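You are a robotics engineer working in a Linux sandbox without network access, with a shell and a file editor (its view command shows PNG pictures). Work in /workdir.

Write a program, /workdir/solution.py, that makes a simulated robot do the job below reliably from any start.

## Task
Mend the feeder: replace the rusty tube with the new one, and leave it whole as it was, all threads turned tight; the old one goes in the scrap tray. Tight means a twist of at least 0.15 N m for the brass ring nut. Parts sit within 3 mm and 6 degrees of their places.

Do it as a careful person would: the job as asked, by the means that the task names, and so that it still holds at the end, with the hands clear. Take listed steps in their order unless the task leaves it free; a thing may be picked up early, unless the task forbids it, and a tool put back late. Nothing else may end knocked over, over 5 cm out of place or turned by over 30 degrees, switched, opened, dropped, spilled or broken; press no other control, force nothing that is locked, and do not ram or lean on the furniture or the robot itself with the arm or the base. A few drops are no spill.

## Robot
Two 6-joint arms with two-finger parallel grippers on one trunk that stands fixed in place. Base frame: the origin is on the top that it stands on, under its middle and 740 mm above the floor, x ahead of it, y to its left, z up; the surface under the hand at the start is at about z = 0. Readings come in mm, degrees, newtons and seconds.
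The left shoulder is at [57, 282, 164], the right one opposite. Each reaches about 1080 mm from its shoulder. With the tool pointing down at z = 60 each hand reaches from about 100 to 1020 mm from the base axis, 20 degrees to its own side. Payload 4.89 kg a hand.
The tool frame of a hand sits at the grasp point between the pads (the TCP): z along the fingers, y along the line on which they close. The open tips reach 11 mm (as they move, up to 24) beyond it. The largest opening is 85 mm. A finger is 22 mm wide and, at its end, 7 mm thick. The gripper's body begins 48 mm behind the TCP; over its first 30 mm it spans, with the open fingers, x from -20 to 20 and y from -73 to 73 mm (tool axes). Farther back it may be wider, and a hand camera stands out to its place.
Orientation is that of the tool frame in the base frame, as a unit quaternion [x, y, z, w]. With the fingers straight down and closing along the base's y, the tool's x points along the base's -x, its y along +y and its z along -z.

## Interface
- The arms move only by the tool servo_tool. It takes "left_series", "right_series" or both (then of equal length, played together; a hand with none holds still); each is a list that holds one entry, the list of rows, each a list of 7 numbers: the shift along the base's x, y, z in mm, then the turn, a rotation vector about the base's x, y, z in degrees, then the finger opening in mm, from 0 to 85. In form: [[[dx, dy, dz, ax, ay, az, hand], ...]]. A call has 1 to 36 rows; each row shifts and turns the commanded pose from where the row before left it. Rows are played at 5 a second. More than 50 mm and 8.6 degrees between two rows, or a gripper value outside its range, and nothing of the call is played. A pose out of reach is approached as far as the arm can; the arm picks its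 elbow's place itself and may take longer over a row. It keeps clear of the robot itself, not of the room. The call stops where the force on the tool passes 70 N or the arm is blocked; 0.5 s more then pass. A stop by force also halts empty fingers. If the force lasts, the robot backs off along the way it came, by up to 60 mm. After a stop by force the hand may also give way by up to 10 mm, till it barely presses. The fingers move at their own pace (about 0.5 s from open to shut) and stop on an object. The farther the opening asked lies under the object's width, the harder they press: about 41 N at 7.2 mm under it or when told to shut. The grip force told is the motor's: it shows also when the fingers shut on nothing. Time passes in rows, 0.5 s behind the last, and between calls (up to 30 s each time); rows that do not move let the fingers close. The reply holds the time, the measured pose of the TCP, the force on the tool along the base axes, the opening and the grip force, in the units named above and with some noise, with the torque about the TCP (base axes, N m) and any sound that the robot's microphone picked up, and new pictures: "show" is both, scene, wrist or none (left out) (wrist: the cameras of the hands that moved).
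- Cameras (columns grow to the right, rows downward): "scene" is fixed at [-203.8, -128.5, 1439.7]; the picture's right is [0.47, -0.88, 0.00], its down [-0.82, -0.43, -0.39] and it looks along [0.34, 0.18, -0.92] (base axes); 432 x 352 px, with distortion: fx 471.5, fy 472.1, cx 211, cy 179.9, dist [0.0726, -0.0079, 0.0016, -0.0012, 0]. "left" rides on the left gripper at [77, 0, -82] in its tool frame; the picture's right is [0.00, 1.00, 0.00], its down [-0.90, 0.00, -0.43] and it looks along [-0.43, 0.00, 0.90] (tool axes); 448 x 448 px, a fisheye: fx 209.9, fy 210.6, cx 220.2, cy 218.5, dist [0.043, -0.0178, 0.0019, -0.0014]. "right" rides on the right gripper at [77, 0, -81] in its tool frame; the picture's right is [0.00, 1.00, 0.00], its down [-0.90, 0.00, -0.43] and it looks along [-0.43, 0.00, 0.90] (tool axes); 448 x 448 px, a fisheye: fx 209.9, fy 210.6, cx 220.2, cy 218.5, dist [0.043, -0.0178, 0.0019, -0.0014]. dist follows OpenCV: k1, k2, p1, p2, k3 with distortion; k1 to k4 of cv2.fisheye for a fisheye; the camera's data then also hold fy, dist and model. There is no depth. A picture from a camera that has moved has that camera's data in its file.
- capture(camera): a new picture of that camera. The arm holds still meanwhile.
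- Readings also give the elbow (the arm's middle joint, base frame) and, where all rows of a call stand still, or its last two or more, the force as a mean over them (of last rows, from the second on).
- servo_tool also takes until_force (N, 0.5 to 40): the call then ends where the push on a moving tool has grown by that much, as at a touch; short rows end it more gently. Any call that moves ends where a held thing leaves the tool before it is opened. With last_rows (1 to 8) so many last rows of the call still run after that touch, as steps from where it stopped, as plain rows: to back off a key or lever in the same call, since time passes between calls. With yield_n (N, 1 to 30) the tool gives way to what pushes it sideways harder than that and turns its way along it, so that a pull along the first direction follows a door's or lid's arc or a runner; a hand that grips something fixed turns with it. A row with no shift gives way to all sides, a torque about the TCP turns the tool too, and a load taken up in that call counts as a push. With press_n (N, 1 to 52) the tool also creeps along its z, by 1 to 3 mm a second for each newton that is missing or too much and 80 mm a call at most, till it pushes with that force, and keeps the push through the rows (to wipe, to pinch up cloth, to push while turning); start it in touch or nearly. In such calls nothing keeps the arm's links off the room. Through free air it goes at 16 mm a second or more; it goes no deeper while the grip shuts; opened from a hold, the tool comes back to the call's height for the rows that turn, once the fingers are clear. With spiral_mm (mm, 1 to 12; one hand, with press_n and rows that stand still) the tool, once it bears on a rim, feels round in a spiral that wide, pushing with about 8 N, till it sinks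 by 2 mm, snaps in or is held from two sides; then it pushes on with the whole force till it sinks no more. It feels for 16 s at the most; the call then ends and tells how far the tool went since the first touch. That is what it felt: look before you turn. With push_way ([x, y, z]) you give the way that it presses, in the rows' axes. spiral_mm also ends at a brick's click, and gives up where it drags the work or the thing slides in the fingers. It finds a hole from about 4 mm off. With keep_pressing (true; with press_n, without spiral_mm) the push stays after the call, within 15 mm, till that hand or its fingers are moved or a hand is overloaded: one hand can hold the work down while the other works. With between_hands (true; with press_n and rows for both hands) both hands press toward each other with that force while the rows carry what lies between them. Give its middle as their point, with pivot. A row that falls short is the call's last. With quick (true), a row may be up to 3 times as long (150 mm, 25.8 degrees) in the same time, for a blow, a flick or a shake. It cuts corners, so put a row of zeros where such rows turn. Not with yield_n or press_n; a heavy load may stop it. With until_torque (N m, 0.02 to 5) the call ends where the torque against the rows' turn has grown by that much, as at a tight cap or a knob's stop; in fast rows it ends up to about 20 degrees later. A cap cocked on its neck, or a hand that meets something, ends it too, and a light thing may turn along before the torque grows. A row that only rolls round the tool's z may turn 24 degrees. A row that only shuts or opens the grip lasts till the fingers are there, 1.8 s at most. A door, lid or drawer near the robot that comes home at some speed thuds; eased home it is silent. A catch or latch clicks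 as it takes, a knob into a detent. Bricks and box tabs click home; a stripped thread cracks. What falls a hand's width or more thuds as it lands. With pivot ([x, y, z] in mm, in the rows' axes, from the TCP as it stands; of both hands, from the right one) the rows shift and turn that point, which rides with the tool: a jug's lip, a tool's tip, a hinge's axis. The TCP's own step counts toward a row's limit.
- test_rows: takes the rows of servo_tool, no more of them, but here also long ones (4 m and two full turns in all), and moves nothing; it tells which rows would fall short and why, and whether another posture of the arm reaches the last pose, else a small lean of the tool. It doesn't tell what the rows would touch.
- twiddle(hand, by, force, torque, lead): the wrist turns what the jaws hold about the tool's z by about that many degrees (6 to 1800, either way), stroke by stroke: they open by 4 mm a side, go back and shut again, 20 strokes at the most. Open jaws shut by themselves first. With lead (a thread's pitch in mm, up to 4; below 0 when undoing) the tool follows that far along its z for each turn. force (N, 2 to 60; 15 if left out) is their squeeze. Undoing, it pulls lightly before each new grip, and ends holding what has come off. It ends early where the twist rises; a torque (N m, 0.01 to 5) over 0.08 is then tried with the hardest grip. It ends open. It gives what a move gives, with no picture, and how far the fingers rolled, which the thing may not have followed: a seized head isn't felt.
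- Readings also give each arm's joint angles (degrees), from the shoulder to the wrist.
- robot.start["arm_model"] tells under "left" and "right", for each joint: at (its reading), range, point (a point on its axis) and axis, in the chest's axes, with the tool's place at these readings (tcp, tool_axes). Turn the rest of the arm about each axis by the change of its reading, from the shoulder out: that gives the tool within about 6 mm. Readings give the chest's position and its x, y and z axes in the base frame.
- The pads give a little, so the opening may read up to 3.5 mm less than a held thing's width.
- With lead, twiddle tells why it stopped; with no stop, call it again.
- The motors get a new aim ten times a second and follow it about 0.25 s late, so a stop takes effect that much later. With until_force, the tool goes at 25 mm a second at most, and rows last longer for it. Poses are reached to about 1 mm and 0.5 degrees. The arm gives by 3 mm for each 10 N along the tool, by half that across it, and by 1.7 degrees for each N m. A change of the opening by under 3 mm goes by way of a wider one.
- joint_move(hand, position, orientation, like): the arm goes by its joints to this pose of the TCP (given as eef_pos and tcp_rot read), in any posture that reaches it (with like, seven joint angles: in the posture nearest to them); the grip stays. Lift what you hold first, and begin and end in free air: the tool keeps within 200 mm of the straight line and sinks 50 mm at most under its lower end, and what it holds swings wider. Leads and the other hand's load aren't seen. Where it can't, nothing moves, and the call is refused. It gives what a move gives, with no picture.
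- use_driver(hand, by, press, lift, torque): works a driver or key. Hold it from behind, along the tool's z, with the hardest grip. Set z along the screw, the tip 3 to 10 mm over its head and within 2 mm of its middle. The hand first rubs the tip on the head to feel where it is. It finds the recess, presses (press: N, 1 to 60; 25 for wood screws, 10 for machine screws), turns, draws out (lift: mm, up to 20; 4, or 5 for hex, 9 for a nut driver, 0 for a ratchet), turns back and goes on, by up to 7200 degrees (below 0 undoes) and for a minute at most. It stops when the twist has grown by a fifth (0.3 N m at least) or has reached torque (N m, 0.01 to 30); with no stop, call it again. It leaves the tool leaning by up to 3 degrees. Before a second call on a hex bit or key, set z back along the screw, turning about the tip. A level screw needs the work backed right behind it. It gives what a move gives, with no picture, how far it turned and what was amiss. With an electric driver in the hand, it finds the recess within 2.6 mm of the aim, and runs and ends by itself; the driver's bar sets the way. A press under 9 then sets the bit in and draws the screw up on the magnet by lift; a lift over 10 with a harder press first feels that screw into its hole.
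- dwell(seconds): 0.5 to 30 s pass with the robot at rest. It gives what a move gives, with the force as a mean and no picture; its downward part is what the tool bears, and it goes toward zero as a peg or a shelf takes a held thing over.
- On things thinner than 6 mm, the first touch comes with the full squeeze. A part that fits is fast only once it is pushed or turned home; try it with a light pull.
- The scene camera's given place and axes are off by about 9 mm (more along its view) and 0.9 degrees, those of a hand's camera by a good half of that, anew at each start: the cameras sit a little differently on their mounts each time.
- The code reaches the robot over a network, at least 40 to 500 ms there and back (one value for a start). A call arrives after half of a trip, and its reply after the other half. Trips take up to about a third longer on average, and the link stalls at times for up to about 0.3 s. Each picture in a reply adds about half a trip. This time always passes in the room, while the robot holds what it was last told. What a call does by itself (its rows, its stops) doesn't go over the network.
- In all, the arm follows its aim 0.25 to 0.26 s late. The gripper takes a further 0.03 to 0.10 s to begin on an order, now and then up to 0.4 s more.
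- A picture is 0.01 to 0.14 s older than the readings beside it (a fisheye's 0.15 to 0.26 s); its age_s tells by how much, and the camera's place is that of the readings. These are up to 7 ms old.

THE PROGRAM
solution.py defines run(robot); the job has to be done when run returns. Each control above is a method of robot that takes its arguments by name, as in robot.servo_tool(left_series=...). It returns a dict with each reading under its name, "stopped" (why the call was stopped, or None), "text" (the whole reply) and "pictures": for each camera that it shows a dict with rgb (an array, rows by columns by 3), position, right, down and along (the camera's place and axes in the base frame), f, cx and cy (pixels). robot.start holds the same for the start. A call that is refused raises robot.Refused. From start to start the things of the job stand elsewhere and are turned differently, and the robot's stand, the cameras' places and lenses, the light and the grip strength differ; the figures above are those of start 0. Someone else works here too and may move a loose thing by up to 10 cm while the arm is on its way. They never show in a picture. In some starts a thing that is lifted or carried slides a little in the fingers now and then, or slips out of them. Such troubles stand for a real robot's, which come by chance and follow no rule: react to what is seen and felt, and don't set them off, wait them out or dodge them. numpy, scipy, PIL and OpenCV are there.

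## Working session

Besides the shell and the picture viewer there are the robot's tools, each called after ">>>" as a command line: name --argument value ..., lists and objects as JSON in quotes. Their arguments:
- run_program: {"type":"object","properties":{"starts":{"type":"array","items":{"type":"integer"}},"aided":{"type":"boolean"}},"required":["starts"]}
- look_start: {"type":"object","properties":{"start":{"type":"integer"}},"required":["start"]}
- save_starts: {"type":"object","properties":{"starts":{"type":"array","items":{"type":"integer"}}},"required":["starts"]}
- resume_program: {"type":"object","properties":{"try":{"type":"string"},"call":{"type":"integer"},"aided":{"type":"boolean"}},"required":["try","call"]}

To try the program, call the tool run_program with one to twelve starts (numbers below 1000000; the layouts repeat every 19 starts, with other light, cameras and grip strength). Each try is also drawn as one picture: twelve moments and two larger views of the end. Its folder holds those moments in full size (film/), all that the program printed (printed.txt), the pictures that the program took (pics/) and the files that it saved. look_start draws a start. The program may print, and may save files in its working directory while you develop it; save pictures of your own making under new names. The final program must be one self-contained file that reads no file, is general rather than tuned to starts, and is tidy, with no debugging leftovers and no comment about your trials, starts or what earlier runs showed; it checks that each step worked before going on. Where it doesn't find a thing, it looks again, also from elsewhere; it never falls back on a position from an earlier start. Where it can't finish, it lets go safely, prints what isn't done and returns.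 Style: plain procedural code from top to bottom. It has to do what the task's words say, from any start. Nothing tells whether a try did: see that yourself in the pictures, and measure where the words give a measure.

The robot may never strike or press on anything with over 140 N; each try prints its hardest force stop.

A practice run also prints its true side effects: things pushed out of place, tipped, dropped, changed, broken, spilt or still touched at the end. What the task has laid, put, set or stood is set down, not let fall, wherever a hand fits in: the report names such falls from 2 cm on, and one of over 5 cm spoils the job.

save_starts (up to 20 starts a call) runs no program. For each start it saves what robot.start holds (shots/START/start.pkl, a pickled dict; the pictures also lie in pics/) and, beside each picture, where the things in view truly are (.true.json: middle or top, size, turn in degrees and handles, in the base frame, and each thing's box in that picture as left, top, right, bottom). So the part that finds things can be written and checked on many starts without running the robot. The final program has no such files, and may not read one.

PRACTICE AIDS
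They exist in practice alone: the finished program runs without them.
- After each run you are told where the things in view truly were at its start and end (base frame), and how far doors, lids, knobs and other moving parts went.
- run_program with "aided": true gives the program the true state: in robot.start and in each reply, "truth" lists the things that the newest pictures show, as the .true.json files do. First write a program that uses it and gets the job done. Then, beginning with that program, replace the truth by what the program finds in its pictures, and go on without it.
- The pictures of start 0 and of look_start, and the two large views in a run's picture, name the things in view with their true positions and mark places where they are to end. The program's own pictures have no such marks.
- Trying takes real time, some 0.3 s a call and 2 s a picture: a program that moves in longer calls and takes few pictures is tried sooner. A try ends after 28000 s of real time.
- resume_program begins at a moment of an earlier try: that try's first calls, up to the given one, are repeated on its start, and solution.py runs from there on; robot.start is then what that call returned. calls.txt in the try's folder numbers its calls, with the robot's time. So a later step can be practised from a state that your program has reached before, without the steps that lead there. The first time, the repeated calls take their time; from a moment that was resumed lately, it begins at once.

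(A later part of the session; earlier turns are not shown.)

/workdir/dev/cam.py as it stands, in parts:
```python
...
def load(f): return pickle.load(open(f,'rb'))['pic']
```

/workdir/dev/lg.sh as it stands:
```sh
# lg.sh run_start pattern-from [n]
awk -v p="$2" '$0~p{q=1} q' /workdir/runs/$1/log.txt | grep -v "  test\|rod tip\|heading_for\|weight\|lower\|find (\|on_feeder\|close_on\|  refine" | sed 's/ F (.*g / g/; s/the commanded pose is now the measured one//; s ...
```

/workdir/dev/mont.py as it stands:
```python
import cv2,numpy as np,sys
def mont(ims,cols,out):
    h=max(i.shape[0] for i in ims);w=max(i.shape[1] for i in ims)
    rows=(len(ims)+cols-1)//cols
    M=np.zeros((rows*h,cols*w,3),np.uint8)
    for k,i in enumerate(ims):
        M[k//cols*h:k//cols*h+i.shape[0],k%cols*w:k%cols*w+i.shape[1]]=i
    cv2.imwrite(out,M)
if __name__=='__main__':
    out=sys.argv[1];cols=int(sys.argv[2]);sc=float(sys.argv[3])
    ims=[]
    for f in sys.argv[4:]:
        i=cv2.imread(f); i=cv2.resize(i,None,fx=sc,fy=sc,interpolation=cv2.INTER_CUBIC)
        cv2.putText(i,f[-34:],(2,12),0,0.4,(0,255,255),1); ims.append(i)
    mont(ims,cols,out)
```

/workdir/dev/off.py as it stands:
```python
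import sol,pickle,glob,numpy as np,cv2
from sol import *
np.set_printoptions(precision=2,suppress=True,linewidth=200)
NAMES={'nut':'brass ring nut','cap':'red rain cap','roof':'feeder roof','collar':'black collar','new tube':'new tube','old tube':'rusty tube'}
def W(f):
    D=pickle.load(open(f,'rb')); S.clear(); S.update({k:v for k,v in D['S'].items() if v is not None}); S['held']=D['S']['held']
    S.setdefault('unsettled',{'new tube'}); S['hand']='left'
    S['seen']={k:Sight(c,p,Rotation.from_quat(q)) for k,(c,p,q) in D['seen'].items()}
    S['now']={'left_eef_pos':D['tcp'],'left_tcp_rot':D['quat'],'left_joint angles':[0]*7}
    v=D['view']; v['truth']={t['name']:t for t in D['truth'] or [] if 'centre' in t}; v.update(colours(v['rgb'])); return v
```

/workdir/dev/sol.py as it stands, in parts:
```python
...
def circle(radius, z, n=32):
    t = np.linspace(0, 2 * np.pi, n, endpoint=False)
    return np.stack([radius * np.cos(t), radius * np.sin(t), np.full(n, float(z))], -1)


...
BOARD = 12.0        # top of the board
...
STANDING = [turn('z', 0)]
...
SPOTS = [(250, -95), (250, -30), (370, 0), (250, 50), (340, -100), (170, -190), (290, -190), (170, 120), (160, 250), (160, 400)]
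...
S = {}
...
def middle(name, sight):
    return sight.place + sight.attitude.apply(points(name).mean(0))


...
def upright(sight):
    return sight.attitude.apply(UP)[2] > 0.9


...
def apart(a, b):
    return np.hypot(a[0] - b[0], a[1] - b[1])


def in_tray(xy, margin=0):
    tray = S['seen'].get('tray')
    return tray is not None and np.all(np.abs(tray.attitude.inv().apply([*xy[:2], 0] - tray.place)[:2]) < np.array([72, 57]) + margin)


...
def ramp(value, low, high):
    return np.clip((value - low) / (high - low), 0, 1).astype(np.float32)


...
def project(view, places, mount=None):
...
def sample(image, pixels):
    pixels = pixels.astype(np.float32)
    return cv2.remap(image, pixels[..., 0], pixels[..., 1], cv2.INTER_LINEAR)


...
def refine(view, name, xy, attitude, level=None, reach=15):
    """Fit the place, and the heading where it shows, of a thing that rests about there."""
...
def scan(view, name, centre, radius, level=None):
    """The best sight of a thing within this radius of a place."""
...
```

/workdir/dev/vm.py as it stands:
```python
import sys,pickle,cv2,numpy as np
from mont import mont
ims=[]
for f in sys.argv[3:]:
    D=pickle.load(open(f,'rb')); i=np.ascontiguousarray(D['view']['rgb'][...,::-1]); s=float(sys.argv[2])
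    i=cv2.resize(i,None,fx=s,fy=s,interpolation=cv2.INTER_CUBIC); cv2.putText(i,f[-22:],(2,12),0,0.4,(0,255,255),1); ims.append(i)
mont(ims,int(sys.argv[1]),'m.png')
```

>>> run_program --starts '[0,2,1,13,7,9,11,5,4,14]' --aided true

```text
start 0: the program ran to its end; ended at 400 s after 281 calls; force stops 0; side effects: none; picture: runs/024_start0/film.png
truly, at the start (base frame, mm): new tube middle [158.0, 192.0, 69.0], turned -54.0 degrees; feeder roof middle [225.0, 20.0, 155.0], turned -90.0 degrees; red rain cap middle [225.0, 20.0, 178.0], turned -90.0 degrees; brass ring nut middle [225.0, 20.0, 206.0], turned -90.0 degrees; rusty tube middle [225.0, 20.0, 81.0], turned -90.0 degrees; scrap tray top [225.0, -158.0, 16.0], turned -90.0 degrees; leaflet middle [592.0, 426.0, 145.0], turned -90.0 degrees; nut feeder job board middle [421.0, 200.0, 11.0], turned -90.0 degrees
truly, at the end (base frame, mm): new tube middle [158.0, 192.0, 69.0], turned -54.0 degrees; black collar middle [225.0, 20.0, 141.0], turned -89.0 degrees; feeder roof middle [384.0, 420.0, 29.0], turned -90.0 degrees; red rain cap middle [383.0, 267.0, 18.0], turned -90.0 degrees; brass ring nut middle [475.0, -8.0, 34.0], turned -90.0 degrees; rusty tube middle [225.0, 20.0, 81.0], turned -90.0 degrees; scrap tray top [225.0, -158.0, 16.0], turned -90.0 degrees; leaflet middle [592.0, 426.0, 145.0], turned -90.0 degrees; nut feeder job board middle [421.0, 200.0, 11.0], turned -90.0 degrees; feeder foot middle [225.0, 20.0, 103.0], turned -90.0 degrees
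flipped [0. 0. 1.]

start 2: the program ran to its end; ended at 303 s after 223 calls; force stops 0; side effects: none; picture: runs/024_start2/film.png
truly, at the start (base frame, mm): new tube middle [207.0, 227.0, 69.0], turned 70.0 degrees; feeder roof middle [225.0, -30.0, 155.0], turned -90.0 degrees; red rain cap middle [225.0, -30.0, 178.0], turned -90.0 degrees; brass ring nut middle [225.0, -30.0, 206.0], turned -90.0 degrees; rusty tube middle [225.0, -30.0, 81.0], turned -90.0 degrees; scrap tray top [225.0, -208.0, 16.0], turned -90.0 degrees; leaflet middle [592.0, 376.0, 145.0], turned -90.0 degrees; nut feeder job board middle [421.0, 150.0, 11.0], turned -90.0 degrees
truly, at the end (base frame, mm): new tube middle [207.0, 227.0, 69.0], turned 70.0 degrees; black collar middle [225.0, -30.0, 141.0], turned -90.0 degrees; feeder roof middle [593.0, -30.0, 29.0], turned -90.0 degrees; red rain cap middle [474.0, -63.0, 18.0], turned -90.0 degrees; brass ring nut middle [473.0, -124.0, 34.0], turned 90.0 degrees; rusty tube middle [225.0, -30.0, 81.0], turned -90.0 degrees; scrap tray top [225.0, -208.0, 16.0], turned -90.0 degrees; nut feeder job board middle [421.0, 150.0, 11.0], turned -90.0 degrees; feeder foot middle [225.0, -30.0, 103.0], turned -90.0 degrees; leaflet middle [592.0, 376.0, 145.0], turned -90.0 degrees; scrap tray middle [225.0, -208.0, 27.0], turned -90.0 degrees
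ok roof d160 v0 l0 -> ([159, 0, 29], 0) v9 42s t0

start 1: the program ran to its end; ended at 918 s after 614 calls; force stops 0; side effects: none; picture: runs/024_start1/film.png
truly, at the start (base frame, mm): new tube middle [156.0, 138.0, 69.0], turned -129.0 degrees; feeder roof middle [225.0, 20.0, 155.0], turned -90.0 degrees; red rain cap middle [225.0, 20.0, 178.0], turned -90.0 degrees; brass ring nut middle [225.0, 20.0, 206.0], turned -90.0 degrees; rusty tube middle [225.0, 20.0, 81.0], turned -90.0 degrees; scrap tray top [225.0, -158.0, 16.0], turned -90.0 degrees; leaflet middle [592.0, 426.0, 145.0], turned -90.0 degrees; nut feeder job board middle [421.0, 200.0, 11.0], turned -90.0 degrees
truly, at the end (base frame, mm): new tube middle [386.0, 271.0, 69.0], turned 164.0 degrees; black collar middle [475.0, 69.0, 22.0], turned -90.0 degrees; feeder roof middle [596.0, 20.0, 29.0], turned -89.0 degrees; red rain cap middle [475.0, -75.0, 18.0], turned -90.0 degrees; brass ring nut middle [350.0, -103.0, 19.0], turned -22.0 degrees; rusty tube middle [223.0, -157.0, 73.0], turned -90.0 degrees; scrap tray top [225.0, -158.0, 16.0], turned -90.0 degrees; nut feeder job board middle [421.0, 200.0, 11.0], turned -90.0 degrees; leaflet middle [592.0, 426.0, 145.0], turned -90.0 degrees; feeder foot middle [225.0, 20.0, 103.0], turned -90.0 degrees
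!! 217.7 nut 3 (left hand): the held thing left the tool;  []
ok old tube d68 v0 l0 -> ([151, -1, 40], 90) v14 146s t180
ok new tube d57 v0 l0 -> ([171, 2, 40], 90) v31 153s t180
ok new tube d8 v0 l0 -> ([2, -1, 81], 180) v40 20s t180
ok new tube d93 v-20 l0 -> ([97, -1, 69], 180) v43 53s t180

start 13: the program ran to its end; ended at 711 s after 551 calls; force stops 0; side effects: none; picture: runs/024_start13/film.png
truly, at the start (base frame, mm): new tube middle [262.0, 222.0, 69.0], turned 50.0 degrees; feeder roof middle [225.0, 20.0, 155.0], turned -90.0 degrees; red rain cap middle [225.0, 20.0, 178.0], turned -90.0 degrees; brass ring nut middle [225.0, 20.0, 206.0], turned -90.0 degrees; rusty tube middle [225.0, 20.0, 81.0], turned -90.0 degrees; scrap tray top [225.0, -158.0, 16.0], turned -90.0 degrees; leaflet middle [592.0, 426.0, 145.0], turned -90.0 degrees; nut feeder job board middle [421.0, 200.0, 11.0], turned -90.0 degrees
truly, at the end (base frame, mm): new tube middle [384.0, 270.0, 69.0], turned 169.0 degrees; black collar middle [476.0, 72.0, 22.0], turned -90.0 degrees; feeder roof middle [596.0, 22.0, 29.0], turned -89.0 degrees; red rain cap middle [480.0, -52.0, 18.0], turned -108.0 degrees; brass ring nut middle [474.0, -74.0, 34.0], turned -90.0 degrees; rusty tube middle [227.0, -157.0, 73.0], turned -54.0 degrees; scrap tray top [225.0, -158.0, 16.0], turned -90.0 degrees; nut feeder job board middle [421.0, 200.0, 11.0], turned -90.0 degrees; leaflet middle [592.0, 426.0, 145.0], turned -90.0 degrees; feeder foot middle [225.0, 20.0, 103.0], turned -90.0 degrees
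ok old tube d37 v-20 l0 -> ([255, -14, 40], 90) v11 138s t180
ok old tube d130 v20 l0 -> ([125, -1, 69], 180) v21 44s t180
ok new tube d41 v20 l0 -> ([144, 3, 69], 180) v37 43s t180
ok new tube d6 v0 l0 -> ([0, -1, 81], 180) v45 19s t180

start 7: the program ran to its end; ended at 1082 s after 764 calls; force stops 0; side effects: none; picture: runs/024_start7/film.png
truly, at the start (base frame, mm): new tube middle [258.0, 159.0, 69.0], turned 137.0 degrees; feeder roof middle [225.0, 20.0, 155.0], turned -90.0 degrees; red rain cap middle [225.0, 20.0, 178.0], turned -90.0 degrees; brass ring nut middle [225.0, 20.0, 206.0], turned -90.0 degrees; rusty tube middle [225.0, 20.0, 81.0], turned -90.0 degrees; scrap tray top [225.0, -158.0, 16.0], turned -90.0 degrees; leaflet middle [592.0, 426.0, 145.0], turned -90.0 degrees; nut feeder job board middle [421.0, 200.0, 11.0], turned -90.0 degrees
truly, at the end (base frame, mm): new tube middle [384.0, 421.0, 69.0], turned 82.0 degrees; black collar middle [476.0, 71.0, 22.0], turned -89.0 degrees; feeder roof middle [595.0, 18.0, 29.0], turned -88.0 degrees; red rain cap middle [475.0, -9.0, 18.0], turned -88.0 degrees; brass ring nut middle [476.0, -75.0, 34.0], turned 93.0 degrees; rusty tube middle [227.0, -156.0, 73.0], turned -141.0 degrees; scrap tray top [225.0, -158.0, 16.0], turned -90.0 degrees; leaflet middle [592.0, 426.0, 145.0], turned -90.0 degrees; nut feeder job board middle [421.0, 200.0, 11.0], turned -90.0 degrees
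ok old tube d65 v20 l0 -> ([220, -121, 39], 90) v11 143s t180
ok old tube d132 v-20 l0 -> ([136, -3, 69], 180) v21 54s t180
ok new tube d61 v0 l0 -> ([143, -17, 40], 90) v38 146s t0
ok new tube d27 v20 l0 -> ([22, -3, 107], 1) v47 124s t10
!! 934.3 new tube 10 (left hand): the held thing left the tool; []

start 9: the program ran to its end; ended at 573 s after 333 calls; force stops 0; side effects: nf rusty was dropped, not set down; picture: runs/024_start9/film.png
truly, at the start (base frame, mm): new tube middle [231.0, 111.0, 69.0], turned 123.0 degrees; feeder roof middle [275.0, -130.0, 155.0], turned -90.0 degrees; red rain cap middle [275.0, -130.0, 178.0], turned -90.0 degrees; brass ring nut middle [275.0, -130.0, 206.0], turned -90.0 degrees; rusty tube middle [275.0, -130.0, 81.0], turned -90.0 degrees; scrap tray top [275.0, -308.0, 16.0], turned -90.0 degrees; nut feeder job board middle [471.0, 50.0, 11.0], turned -90.0 degrees
truly, at the end (base frame, mm): new tube middle [231.0, 111.0, 69.0], turned 123.0 degrees; black collar middle [525.0, -79.0, 22.0], turned -89.0 degrees; feeder roof middle [646.0, -131.0, 29.0], turned -90.0 degrees; red rain cap middle [544.0, -207.0, 18.0], turned 175.0 degrees; brass ring nut middle [526.0, -226.0, 34.0], turned 90.0 degrees; rusty tube middle [526.0, -137.0, 40.0], turned -93.0 degrees; scrap tray top [275.0, -308.0, 16.0], turned -90.0 degrees
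FAIL old tube d45 v0 l0 -> ([251, -7, 40], 90) v11 Stuck('the old tube is nowhere to be found within reach')

start 11: the program ran to its end; ended at 722 s after 457 calls; force stops 0; side effects: none; picture: runs/024_start11/film.png
truly, at the start (base frame, mm): new tube middle [124.0, 84.0, 27.0], turned -93.0 degrees; feeder roof middle [275.0, -130.0, 155.0], turned -90.0 degrees; red rain cap middle [275.0, -130.0, 178.0], turned -90.0 degrees; brass ring nut middle [275.0, -130.0, 206.0], turned -90.0 degrees; rusty tube middle [275.0, -130.0, 81.0], turned -90.0 degrees; scrap tray top [275.0, -308.0, 16.0], turned -90.0 degrees; nut feeder job board middle [471.0, 50.0, 11.0], turned -90.0 degrees
truly, at the end (base frame, mm): new tube middle [435.0, 269.0, 69.0], turned 156.0 degrees; black collar middle [615.0, -231.0, 22.0], turned -90.0 degrees; feeder roof middle [574.0, -128.0, 29.0], turned -90.0 degrees; red rain cap middle [526.0, -226.0, 18.0], turned -90.0 degrees; brass ring nut middle [478.0, -254.0, 19.0], turned 162.0 degrees; rusty tube middle [444.0, -12.0, 69.0], turned -90.0 degrees; scrap tray top [275.0, -308.0, 16.0], turned -90.0 degrees; leaflet middle [642.0, 276.0, 145.0], turned -90.0 degrees; nut feeder job board middle [471.0, 50.0, 11.0], turned -90.0 degrees
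!! 302.0 roof 11 (left hand): the held thing left the tool; []
!! 444.5 new tube 13 (left hand): the held thing left the tool; ['heard: thud']
ok new tube d8 v20 l0 -> ([0, -2, 81], 180) v25 20s t180
!! 638.3 new tube 7 (left hand): the held thing left the tool;  ['heard: thud']
ok new tube d11 v20 l0 -> ([142, -2, 69], 180) v28 55s t180

start 5: the program ran to its end; ended at 924 s after 636 calls; force stops 0; side effects: none; picture: runs/024_start5/film.png
truly, at the start (base frame, mm): new tube middle [242.0, 335.0, 69.0], turned -49.0 degrees; feeder roof middle [225.0, 70.0, 155.0], turned -90.0 degrees; red rain cap middle [225.0, 70.0, 178.0], turned -90.0 degrees; brass ring nut middle [225.0, 70.0, 206.0], turned -90.0 degrees; rusty tube middle [225.0, 70.0, 81.0], turned -90.0 degrees; scrap tray top [225.0, -108.0, 16.0], turned -90.0 degrees; leaflet middle [592.0, 476.0, 145.0], turned -90.0 degrees; nut feeder job board middle [421.0, 250.0, 11.0], turned -90.0 degrees
truly, at the end (base frame, mm): new tube middle [242.0, 335.0, 69.0], turned -49.0 degrees; black collar middle [479.0, 123.0, 22.0], turned -85.0 degrees; feeder roof middle [594.0, 70.0, 29.0], turned -90.0 degrees; red rain cap middle [386.0, 81.0, 18.0], turned -93.0 degrees; brass ring nut middle [475.0, -27.0, 34.0], turned -94.0 degrees; rusty tube middle [226.0, -106.0, 73.0], turned -13.0 degrees; scrap tray middle [225.0, -108.0, 27.0], turned -90.0 degrees; feeder foot middle [225.0, 70.0, 103.0], turned -90.0 degrees
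!! 361.0 old tube 8 (left hand): the held thing left the tool;  []
ok old tube d75 v0 l0 -> ([172, -29, 39], 90) v18 148s t180
ok old tube d74 v-20 l0 -> ([215, -16, 39], 90) v29 159s t180
ok old tube d68 v0 l0 -> ([187, -18, 40], 90) v40 149s t0

start 4: the program ran to its end; ended at 1351 s after 966 calls; force stops 0; side effects: none; picture: runs/024_start4/film.png
truly, at the start (base frame, mm): new tube middle [171.0, 187.0, 69.0], turned -7.0 degrees; feeder roof middle [225.0, -30.0, 155.0], turned -90.0 degrees; red rain cap middle [225.0, -30.0, 178.0], turned -90.0 degrees; brass ring nut middle [225.0, -30.0, 206.0], turned -90.0 degrees; rusty tube middle [225.0, -30.0, 81.0], turned -90.0 degrees; scrap tray top [225.0, -208.0, 16.0], turned -90.0 degrees; nut feeder job board middle [421.0, 150.0, 11.0], turned -90.0 degrees; leaflet middle [592.0, 376.0, 145.0], turned -90.0 degrees
truly, at the end (base frame, mm): feeder roof middle [225.0, -30.0, 155.0], turned -90.0 degrees; red rain cap middle [475.0, -60.0, 18.0], turned 37.0 degrees; brass ring nut middle [476.0, -119.0, 34.0], turned -87.0 degrees; rusty tube middle [225.0, -30.0, 81.0], turned -90.0 degrees; scrap tray top [225.0, -208.0, 16.0], turned -90.0 degrees; nut feeder job board middle [421.0, 150.0, 11.0], turned -90.0 degrees; feeder foot middle [225.0, -30.0, 103.0], turned -90.0 degrees; scrap tray middle [225.0, -208.0, 27.0], turned -90.0 degrees; leaflet middle [592.0, 376.0, 145.0], turned -90.0 degrees
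ok cap d25 v20 l0 -> ([224, -94, 25], 90) v8 346s t0
ok cap d170 v0 l70 -> ([170, 23, 18], 180) v26 128s t0
ok cap d170 v0 l70 -> ([169, 27, 18], 180) v36 131s t0
ok cap d33 v20 l0 -> ([133, -4, 18], 180) v46 136s t0
ok cap d170 v0 l70 -> ([228, 103, 25], 90) v56 229s t0
ok cap d117 v20 l0 -> ([114, 0, 18], 0) v68 53s t0

start 14: the program ran to its end; ended at 891 s after 561 calls; force stops 0; side effects: none; picture: runs/024_start14/film.png
truly, at the start (base frame, mm): new tube middle [296.0, 137.0, 69.0], turned 76.0 degrees; feeder roof middle [225.0, 20.0, 155.0], turned -90.0 degrees; red rain cap middle [225.0, 20.0, 178.0], turned -90.0 degrees; brass ring nut middle [225.0, 20.0, 206.0], turned -90.0 degrees; rusty tube middle [225.0, 20.0, 81.0], turned -90.0 degrees; scrap tray top [225.0, -158.0, 16.0], turned -90.0 degrees
truly, at the end (base frame, mm): new tube middle [296.0, 137.0, 69.0], turned 76.0 degrees; black collar middle [473.0, 70.0, 22.0], turned -178.0 degrees; feeder roof middle [595.0, 20.0, 29.0], turned -90.0 degrees; red rain cap middle [474.0, -12.0, 18.0], turned -90.0 degrees; brass ring nut middle [476.0, -76.0, 34.0], turned -90.0 degrees; rusty tube middle [224.0, 20.0, 81.0], turned -89.0 degrees; scrap tray top [225.0, -158.0, 16.0], turned -90.0 degrees; nut feeder job board middle [421.0, 200.0, 11.0], turned -90.0 degrees; feeder foot middle [224.0, 20.0, 103.0], turned -90.0 degrees; scrap tray middle [225.0, -158.0, 27.0], turned -90.0 degrees; leaflet middle [592.0, 426.0, 145.0], turned -90.0 degrees
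ok collar d9 v-20 l0 -> ([215, -85, 22], 0) v10 60s t0
ok collar d104 v20 l0 -> ([105, 1, 22], 0) v18 81s t0
ok collar d170 v0 l70 -> ([171, -56, 22], 0) v26 59s t0
ok collar d135 v-20 l0 -> ([148, 2, 22], 0) v34 64s t0
ok collar d101 v20 l0 -> ([109, -1, 22], 0) v42 56s t0
ok collar d97 v20 l0 -> ([94, 1, 22], 2) v50 63s t2
```

```bash
cd /workdir; dev/lg.sh 024_start9 "DROP old" 14; grep "  test" runs/024_start9/log.txt | tail -3 | cut -c1-230; echo; dev/lg.sh 024_start0 "take_off .nut" 12; echo; dev/lg.sh 024_start11 "grasp .nut" 12; echo; for s in 0 2 14; do awk '/grasp .collar/{exit} {print}' runs/023_start$s/log.txt | grep "lower\|put_down" | tail -5 | cut -c1-130; echo; done
```

```text
 430 c237 DROP old tube d45 v0 l0 -> ([251, -7, 40], 90) v11 | p (319.2 -130 332.7) y90 g79.2 l
 457 c256 scan (view15 old tube (340 100) 360) -> <0.29 (541.9 -99.3 40) h-52 u0.0> | p (330.2 99.8 399.6) y90 g79.2 l
 465 c261 scan (view16 old tube (576.9 -144.2 40) 130) -> <0.28 (581.9 -141.7 40) h176 u0.0> | p (575.8 -144 260.7) y10 g79.2 l
 473 c266 scan (view17 old tube (525.1 -137.2 40) 130) -> <0.21 (582.9 -139.3 40) h177 u0.0> | p (525.3 -136.8 259.6) y90 g79.2 l
 477 c270 scan (view18 old tube (525.1 -137.2 40) 130) -> <0.23 (582.9 -139.8 40) h177 u0.0> | p (525.7 -138.2 260.2) y90 g79.2 l
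 485 c275 scan (view19 old tube (340 -180) 360) -> <0.43 (583.9 -139 40) h177 u0.0> | p (330.6 -179.7 400.9) y90 g79.2 l
 493 c280 scan (view20 old tube (527 -136 40) 130) -> <0.24 (582.5 -139.5 40) h177 u0.0> | p (527 -136.6 260.2) y90 g79.2 l
 497 c284 scan (view21 old tube (527 -136 40) 130) -> <0.24 (582.7 -139.3 40) h177 u0.0> | p (526.5 -134.8 259.9) y90 g79.2 l
 502 c288 scan (view22 old tube (527 -136 40) 130) -> <0.22 (583.1 -139.6 40) h177 u0.0> | p (527.2 -136.3 260.1) y90 g79.2 l
 510 c293 scan (view23 old tube (340 0) 360) -> <0.26 (581.4 -139.5 40) h177 u0.0> | p (449.3 0.1 400) y90 g79.2 l
 517 c298 scan (view24 old tube (524.4 -136.5 40) 130) -> <0.23 (582.9 -139.4 40) h177 u0.0> | p (525.2 -136.5 260.8) y90 g79.2 l
 522 c302 scan (view25 old tube (524.4 -136.5 40) 130) -> <0.25 (583 -139.6 40) h177 u0.0> | p (525.2 -136.6 260.8) y90 g79.2 l
 526 c306 scan (view26 old tube (524.4 -136.5 40) 130) -> <0.23 (582.5 -139.3 40) h177 u0.0> | p (524.2 -136.5 259.7) y90 g79.2 l
 535 c311 scan (view27 old tube (340 280) 360) -> <0.25 (468.9 -81 40) h-64 u0.0> | p (331.2 281 399.5) y90 g79.2 l

 209 c132 take_off (nut) -> True | p (475.7 -9.3 97.8) y90 g45.9 l
 226 c146 grasp (cap <0.67 (224.8 20.6 172) h0 u1.0>) -> True | p (224.8 20.8 195.5) y90 g26.4 l
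 242 c157 put_down ((384.8 270.6)) -> True | p (385.1 267.1 78.1) y90 g50.8 l
 242 c157 take_off (cap) -> True | p (385.1 267.1 78.1) y90 g50.8 l
 262 c173 grasp (roof <0.87 (225 20.2 138) h0 u1.0>) -> True | p (225.4 20.1 188.1) y90 g24.8 l
 281 c184 put_down ((385 420.2)) -> True | p (385.1 420.6 107.4) y90 g49.0 l
 284 c188 scan (view9 roof (385 420.2 29.2) 130) -> <0.92 (385.9 418.6 12) h0 u1.0> | p (384.1 418.8 262.8) y90 g49.0 l
 305 c202 grasp (roof <0.92 (385.9 418.6 12) h0 u1.0>) -> False | p (386.1 419.1 114.4) y90 g49.3 l
 343 c220 stand_up (roof <0.92 (385.9 418.6 46) h0 u-1.0>) -> None | p (386 -131.7 339) y90 g49.3 l
 352 c240 scan (view10 roof (340 100) 360) -> <0.55 (326.7 419.3 46) h0 u-1.0> | p (331.6 98.5 400.3) y90 g49.3 l
 358 c245 scan (view11 roof (326.7 419.3 28.8) 130) -> <0.95 (325.1 451.9 12) h0 u1.0> | p (327 420 259.3) y170 g49.3 l
 363 c250 scan (view12 roof (325.1 451.9 29.2) 130) -> <0.91 (324.7 451.5 12) h0 u1.0> | p (324.5 452.3 259.2) y90 g49.3 l

  52 c29 grasp (nut <0.69 (274.6 -129.9 184) h93 u1.0>) -> True | p (274.5 -129.6 223.7) y93 g6.2 l
 211 c122 put_down ((524.6 -224.9)) RAISED Slipped() | p (524.1 -222.8 107.2) y90 g46.5 l
 211 c122 take_off (nut) RAISED Slipped() | p (524.1 -222.8 107.2) y90 g46.5 l
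 227 c135 take_off (nut) -> True | p (273.8 -130.1 259.1) y115 g46.5 l
 248 c151 grasp (cap <0.66 (275.5 -130.3 172) h0 u1.0>) -> True | p (275.9 -131 197.4) y90 g26.8 l
 266 c163 put_down ((525.5 -225.3)) -> True | p (525.7 -226.5 81.4) y90 g50.8 l
 266 c163 take_off (cap) -> True | p (525.7 -226.5 81.4) y90 g50.8 l
 291 c182 grasp (roof <0.86 (275.4 -130.3 138) h0 u1.0>) -> True | p (275.6 -130.2 188.5) y90 g24.6 l
 299 c188   !! stopped in row 11 (left hand): the held thing left the tool;  [] | p (434.4 -130.8 119.5) y90 g24.6 l
 303 c189 put_down ((645.4 -130.3)) RAISED Slipped() | p (646.2 -130.6 117.6) y90 g49.2 l
 303 c189 take_off (roof) RAISED Slipped() | p (646.2 -130.6 117.6) y90 g49.2 l
 321 c204 take_off (roof) -> True | p (275.3 -130.9 230.8) y115 g49.2 l

 915 c651 lower (70 3 5) -> False | p (395.3 140.5 68.4) y90 F (0.8 -0.3 0.1) T 0.02 g 26.0 l
 917 c652 lower (47 2.5 2) -> True | p (395.2 141.3 62) y90 F (1.4 0.3 -0.2) T 0.01 g 26.0 l
 919 c654 put_down ((394.8 140.4)) -> True | p (395.7 142.6 106.1) y90 F (0.2 -0.5 -0.3) T 0.03 g 48.8 l
 930 c662 lower (187 4 5) -> False | p (224.5 22.9 184.3) y90 F (0.4 -0.7 0) T 0.02 g 81.8 l
 933 c664 lower (157 4 3) -> False | p (224.1 19.8 158.3) y90 F (0.5 -1.2 -0.3) T -0.02 g 81.8 l

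 751 c569 lower (70.9 3 5) -> False | p (593.9 -29.5 70.7) y90 F (0.8 0.4 -1.1) T 0.04 g 25.9 l
 753 c570 lower (47.9 2.5 2) -> True | p (593.8 -29.6 62.6) y90 F (0.8 0.4 -0.2) T 0.03 g 25.9 l
 755 c572 put_down ((594.7 -29.4)) -> True | p (594.7 -30.5 107) y90 F (-0.9 1.2 0.9) T 0.04 g 49.3 l
 766 c580 lower (187 4 5) -> False | p (225.1 -30.8 186.1) y90 F (-0.8 0.3 -0.4) T -0.01 g 82.3 l
 769 c582 lower (157 4 3) -> False | p (223.8 -29.6 157.1) y90 F (-0.2 -0.2 0.8) T 0 g 82.3 l

 997 c602 lower (69.8 3 5) -> False | p (594.1 19.7 70.3) y90 F (1.3 0 -0.6) T -0.05 g 25.2 l
 999 c603 lower (46.8 2.5 2) -> True | p (593.8 20.9 61.9) y90 F (-0.1 0.8 0.1) T 0 g 25.2 l
1002 c605 put_down ((594.4 20.1)) -> True | p (594.7 21 107) y90 F (-0.4 0.2 -0.3) T -0.01 g 49.4 l
1015 c613 lower (187 4 5) -> False | p (225.9 21 187.4) y90 F (0.6 -0.6 0.5) T -0.04 g 82.7 l
1019 c615 lower (157 4 3) -> False | p (223.7 20.2 156.8) y90 F (0.2 1.3 -0.4) T -0.01 g 82.7 l
```

```bash
cd /workdir/dev; cat > t13.py <<'E'
from off import *
import sys
for d in sorted(glob.glob('../runs/014_*')+glob.glob('../runs/024_*')+glob.glob('../runs/023_start[35]')):
    v=W(d+'/v006.pkl')
    area=np.stack([circle(r,BOARD) for r in np.linspace(3,32,8)])
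    out=[]
    for c in ('green','red','brass','grey'):
        out.append(c+' '+' '.join('%2.0f'%(100*sample(v[c],project(v,area+[*s,0])).mean()) for s in S['axis']+SPOTS[:6]))
    print(d[8:].ljust(13),' | '.join(out))
E
python t13.py; python vm.py 3 1 ../runs/024_start0/v006.pkl ../runs/024_start9/v01{6,7}.pkl
```

```text
014_start100  green  0  0  0  0  0  0 | red  0  0  0  0  0  0 | brass  0  0  0  0  0  0 | grey  1  0  0  0  1 27
014_start101  green  0  0  0  0  0  0 | red  0  0  0  0  0  0 | brass  0  0  0  0  0  0 | grey  0  0  0  0  0 34
014_start102  green  0  0  0  0  0  0 | red  0  0  0  0  0  0 | brass  0  0  0  0  0  0 | grey  0  0  0  0  1 10
014_start103  green  0  0  0  0  0  0 | red  0  0  0  0  0  0 | brass  0  0  0  0  0  1 | grey  0  0  0  0  0  1
014_start104  green  0  0  0  0  0  0 | red  0  0  0  0  0  0 | brass  0  0  0  0  0  2 | grey  0  0  0  0  0 11
014_start105  green  0  0  0  0  0  0 | red  0  0  0  0  0  0 | brass  0  0  0  0  0  0 | grey  0  0  0  0  0  8
014_start106  green  0  0  0  0  0  0 | red  0  0  0  0  0  0 | brass  0  0  0  0  0  0 | grey  0  0  0  0  0 24
014_start107  green  0  0  0  0  0  0 | red  0  0  0  0  0  0 | brass  0  0  0  0  0  0 | grey  0  0  0  0  0  8
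014_start108  green  0  0  0  0  0  0 | red  0  0  0  0  0  0 | brass  0  0  0  0  0  0 | grey  0  0  0  0  0 21
014_start109  green  0  0  0  0  0  0 | red  0  0  0  0  0  0 | brass  0  0  0  0  0  0 | grey  0  0  0  0  0 13
014_start110  green  0  0  0  0  0  0 | red  0  0  0  0  0  0 | brass  0  0  0  0  0  0 | grey  0  0  0  0  0 19
014_start111  green  0  0  0  0  0  0 | red  0  0  0  0  0  0 | brass  0  0  0  0  0  1 | grey  0  0  0  0  0  5
023_start3    green  0  0  0  0  0  0 | red  0  0  0  0  0  0 | brass  0  0  0  0  0  1 | grey  0  0  0  0  0  4
023_start5    green  0  0  0  0  0  0 | red  0  0  0  0  0  0 | brass  0  0  0  0  0  0 | grey  0  0  0  0  0  4
024_start0    green  0  0  0  0  0  0 | red  0  0  0  0  0  0 | brass  0  0  0  0  0  0 | grey 12  6  4  2 15 28
024_start1    green  0  0  0  0  0  0 | red  0  0  0  0  0  0 | brass  0  0  0  0  0  1 | grey  0  0  0  0  0  2
024_start11   green  0  0  0  0  0  0 | red  0  0  0  0  0  0 | brass  0  0  0  0  0  0 | grey  0  0  0  0  0  2
024_start13   green  0  0  0  0  0  0 | red  0  0  0  0  0  0 | brass  0  0  0  0  0  0 | grey  0  0  0  0  0 19
024_start14   green  0  0  0  0  0  0 | red  0  0  0  0  0  0 | brass  0  0  0  0  0  1 | grey  0  0  0  0  0 13
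024_start2    green  0  0  0  0  0  0 | red  0  0  0  0  0  0 | brass  0  0  0  0  0  1 | grey  0  0  0  0  0  8
024_start4    green  0  0  0  0  0  0 | red  0  0  0  0  0  0 | brass  0  0  0  0  0  1 | grey  0  0  0  0  0  9
024_start5    green  0  0  0  0  0  0 | red  0  0  0  0  0  0 | brass  0  0  0  0  0  0 | grey  0  0  0  0  0  7
024_start7    green  0  0  0  0  0  0 | red  0  0  0  0  0  0 | brass  0  0  0  0  0  0 | grey  0  0  0  0  0 28
024_start9    green  0  0  0  0  0  0 | red  0  0  0  0  0  0 | brass  0  0  0  0  0  0 | grey  0  0  0  0  0  1
```

View /workdir/dev/m.png

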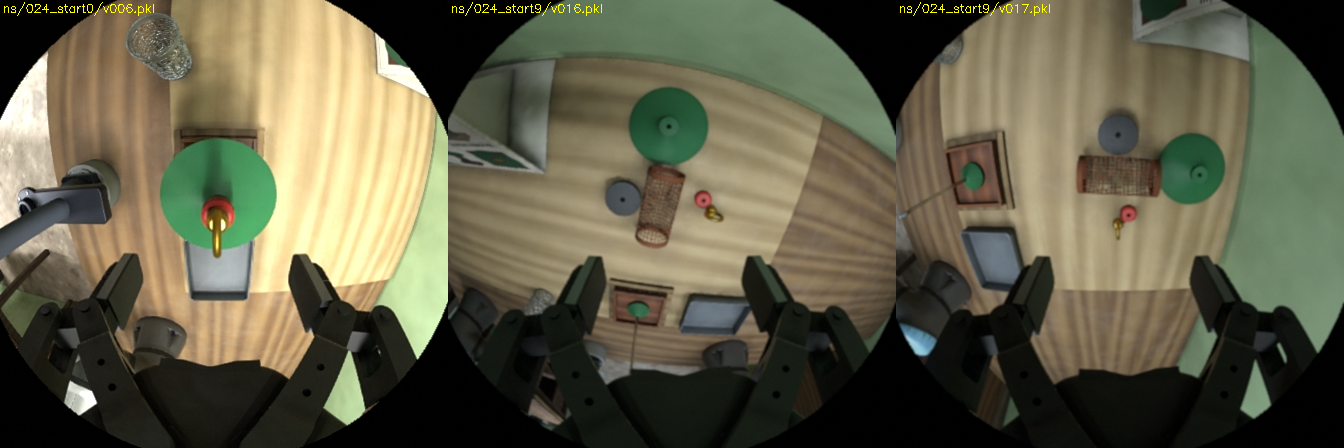

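```bash
cd /workdir/dev; awk '/scan .view9 roof/{q=1} q' ../runs/024_start0/log.txt | sed -n 3,9p | cut -c1-160; cat > t14.py <<'E'
from off import *
from mont import mont
import sys,collections
def cands(v):
    rgb=v['rgb']; light=np.log(cv2.GaussianBlur(rgb.astype(np.float32),(0,0),0.6)+6)
    red,yellow=np.moveaxis(light[...,:2]-light[...,1:]-S['wood'],-1,0)
    lit=ramp(light.max(-1),np.log(22),np.log(32)); crimson=v['red']
    nocap=1-cv2.dilate(cv2.erode(crimson,np.ones((5,5))),np.ones((11,11)))
    grain=cv2.medianBlur(np.abs(cv2.Laplacian(light.mean(-1),cv2.CV_32F)),5); rough=ramp(cv2.dilate(grain,np.ones((3,3))),0.03,0.07)
    rb=cv2.blur(red,(5,5))
    out={'old':v['rust']}
    out['rough*red']=rough*ramp(rb,0.0,0.12)*lit*nocap
    out['max']=np.maximum(out['old'],out['rough*red'])
    out['rough*red2']=rough*ramp(rb-0.5*cv2.blur(yellow,(5,5)),0.0,0.1)*lit*nocap
    return out
if __name__=='__main__':
  res=collections.defaultdict(list); files=[]
  for f in sorted(glob.glob('../runs/0[12]*/v*.pkl')):
    d=pickle.load(open(f,'rb'))
    t=[t for t in d.get('truth') or [] if t['name']=='rusty tube' and 'centre' in t]
    if not t or d['S']['held'] or d['S'].get('axis') is None or d['tcp'][2]<225 or 'seen' not in d: continue
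    t=t[0]
    if apart(t['centre'],d['tcp'])>25: continue
    onf=apart(t['centre'],d['S']['axis'])<10
    if onf and any(x['name'] in('black collar','feeder roof') and 'centre' in x and x['centre'][2]>100 for x in d['truth']): continue
    if onf and not any(x['name']=='black collar' for x in d['truth']): continue
    try: v=W(f)
    except Exception: continue
    S['unsettled']={'old tube'}; kind='feeder' if onf else 'lying' if 45<t['tilt']<135 else 'tray' if in_tray(np.array(t['centre'],float)) else 'standing'
    for k,m in cands(v).items():
        v['rust']=m
        s=refine(v,'old tube',S['axis'],STANDING[0],24,4) if onf else scan(v,'old tube',np.array(t['centre'],float),130)
        ok=s.place is not None and apart(middle('old tube',s),t['centre'])<10 and upright(s)==(kind!='lying')
        res[kind,k].append((s.contrast if ok else -s.contrast, apart(middle('old tube',s),t['centre'])))
  for k in sorted(res):
    a=np.array(res[k]); print(k,len(a),'wrong',(a[:,0]<0).sum(),'contrast',np.percentile(a[a[:,0]>0,0],[0,10,50]),'err',np.percentile(a[a[:,0]>0,1],[50,90,100]))
E
time python t14.py
```

```text
 284 c189 heading_for ((385.9 418.6 62) 62 (90 50 130 10 170 220 270)) -> 90 | p (384.1 418.8 262.8) y90 F (-0.1 -0.2 -0.5) T 0 g 49.0 l
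 293 c192 lower (112 4 5) -> False | p (386.6 419.9 110.3) y90 F (0.3 -0.4 0) T -0.01 g 49.0 l
 296 c194 lower (92 4 5) -> False | p (385.3 420.1 91.5) y90 F (-0.4 -0.5 -0.1) T 0 g 49.0 l
 299 c196 lower (62 4 3) -> False | p (386.8 417.9 62.8) y90 F (-0.2 -0.7 0.2) T -0.02 g 49.0 l
 304 c201 close_on (roof 25 12) -> False | p (386 418.8 62.9) y90 F (0 0 -0.2) T 0 g 49.3 l
 305 c202 grasp (roof <0.92 (385.9 418.6 12) h0 u1.0>) -> False | p (386.1 419.1 114.4) y90 F (-0.8 0 0.6) T -0.01 g 49.3 l
 334 c216 close_on (roof 25 291.7) -> False | p (388.1 -250.4 341.5) y180 F (-0.3 -0.4 -0.8) T 0.01 g 49.4 r
('feeder', 'max') 154 wrong 0 contrast [0.31 0.35 0.39] err [2.59 3.38 4.11]
('feeder', 'old') 154 wrong 0 contrast [0.33 0.39 0.46] err [1.43 1.92 2.3 ]
('feeder', 'rough*red') 154 wrong 0 contrast [0.3  0.36 0.4 ] err [2.29 3.09 3.8 ]
('feeder', 'rough*red2') 154 wrong 0 contrast [0.22 0.3  0.34] err [3.5  4.33 9.26]
('lying', 'max') 36 wrong 0 contrast [0.42 0.46 0.52] err [2.13 2.62 2.89]
('lying', 'old') 36 wrong 0 contrast [0.21 0.23 0.33] err [0.62 1.2  1.73]
('lying', 'rough*red') 36 wrong 4 contrast [0.39 0.44 0.49] err [2.47 6.18 9.74]
('lying', 'rough*red2') 36 wrong 5 contrast [0.4  0.42 0.49] err [3.21 9.3  9.97]
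('standing', 'max') 18 wrong 16 contrast [0.37 0.37 0.4 ] err [3.2  4.01 4.22]
('standing', 'old') 18 wrong 6 contrast [0.26 0.27 0.41] err [0.8  1.77 1.91]
('standing', 'rough*red') 18 wrong 16 contrast [0.37 0.38 0.39] err [3.7  4.58 4.8 ]
('standing', 'rough*red2') 18 wrong 17 contrast [0.37 0.37 0.37] err [4.87 4.87 4.87]
('tray', 'max') 33 wrong 0 contrast [0.35 0.4  0.46] err [1.25 1.68 2.05]
('tray', 'old') 33 wrong 0 contrast [0.33 0.38 0.47] err [1.27 1.71 2.07]
('tray', 'rough*red') 33 wrong 0 contrast [0.38 0.39 0.43] err [1.61 2.07 2.47]Traceback (most recent call last):
  File "/workdir/dev/t14.py", line 36, in <module>
    a=np.array(res[k]); print(k,len(a),'wrong',(a[:,0]<0).sum(),'contrast',np.percentile(a[a[:,0]>0,0],[0,10,50]),'err',np.percentile(a[a[:,0]>0,1],[50,90,100]))
                                                                           ~~~~~~~~~~~~~^^^^^^^^^^^^^^^^^^^^^^^^^
    return _quantile_unchecked(
        a, q, axis, out, overwrite_input, method, keepdims, weights)
    return _ureduce(a,
                    func=_quantile_ureduce_func,
    ...<5 lines>...
                    overwrite_input=overwrite_input,
                    method=method)
    r = func(a, **kwargs)
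    result = _quantile(arr,
                       quantiles=q,
    ...<2 lines>...
                       out=out,
                       weights=wgt)
    slices_having_nans = np.isnan(arr[-1, ...])
                                  ~~~^^^^^^^^^
IndexError: index -1 is out of bounds for axis 0 with size 0

real	3m21.892s
user	3m15.873s
sys	0m2.017s
```

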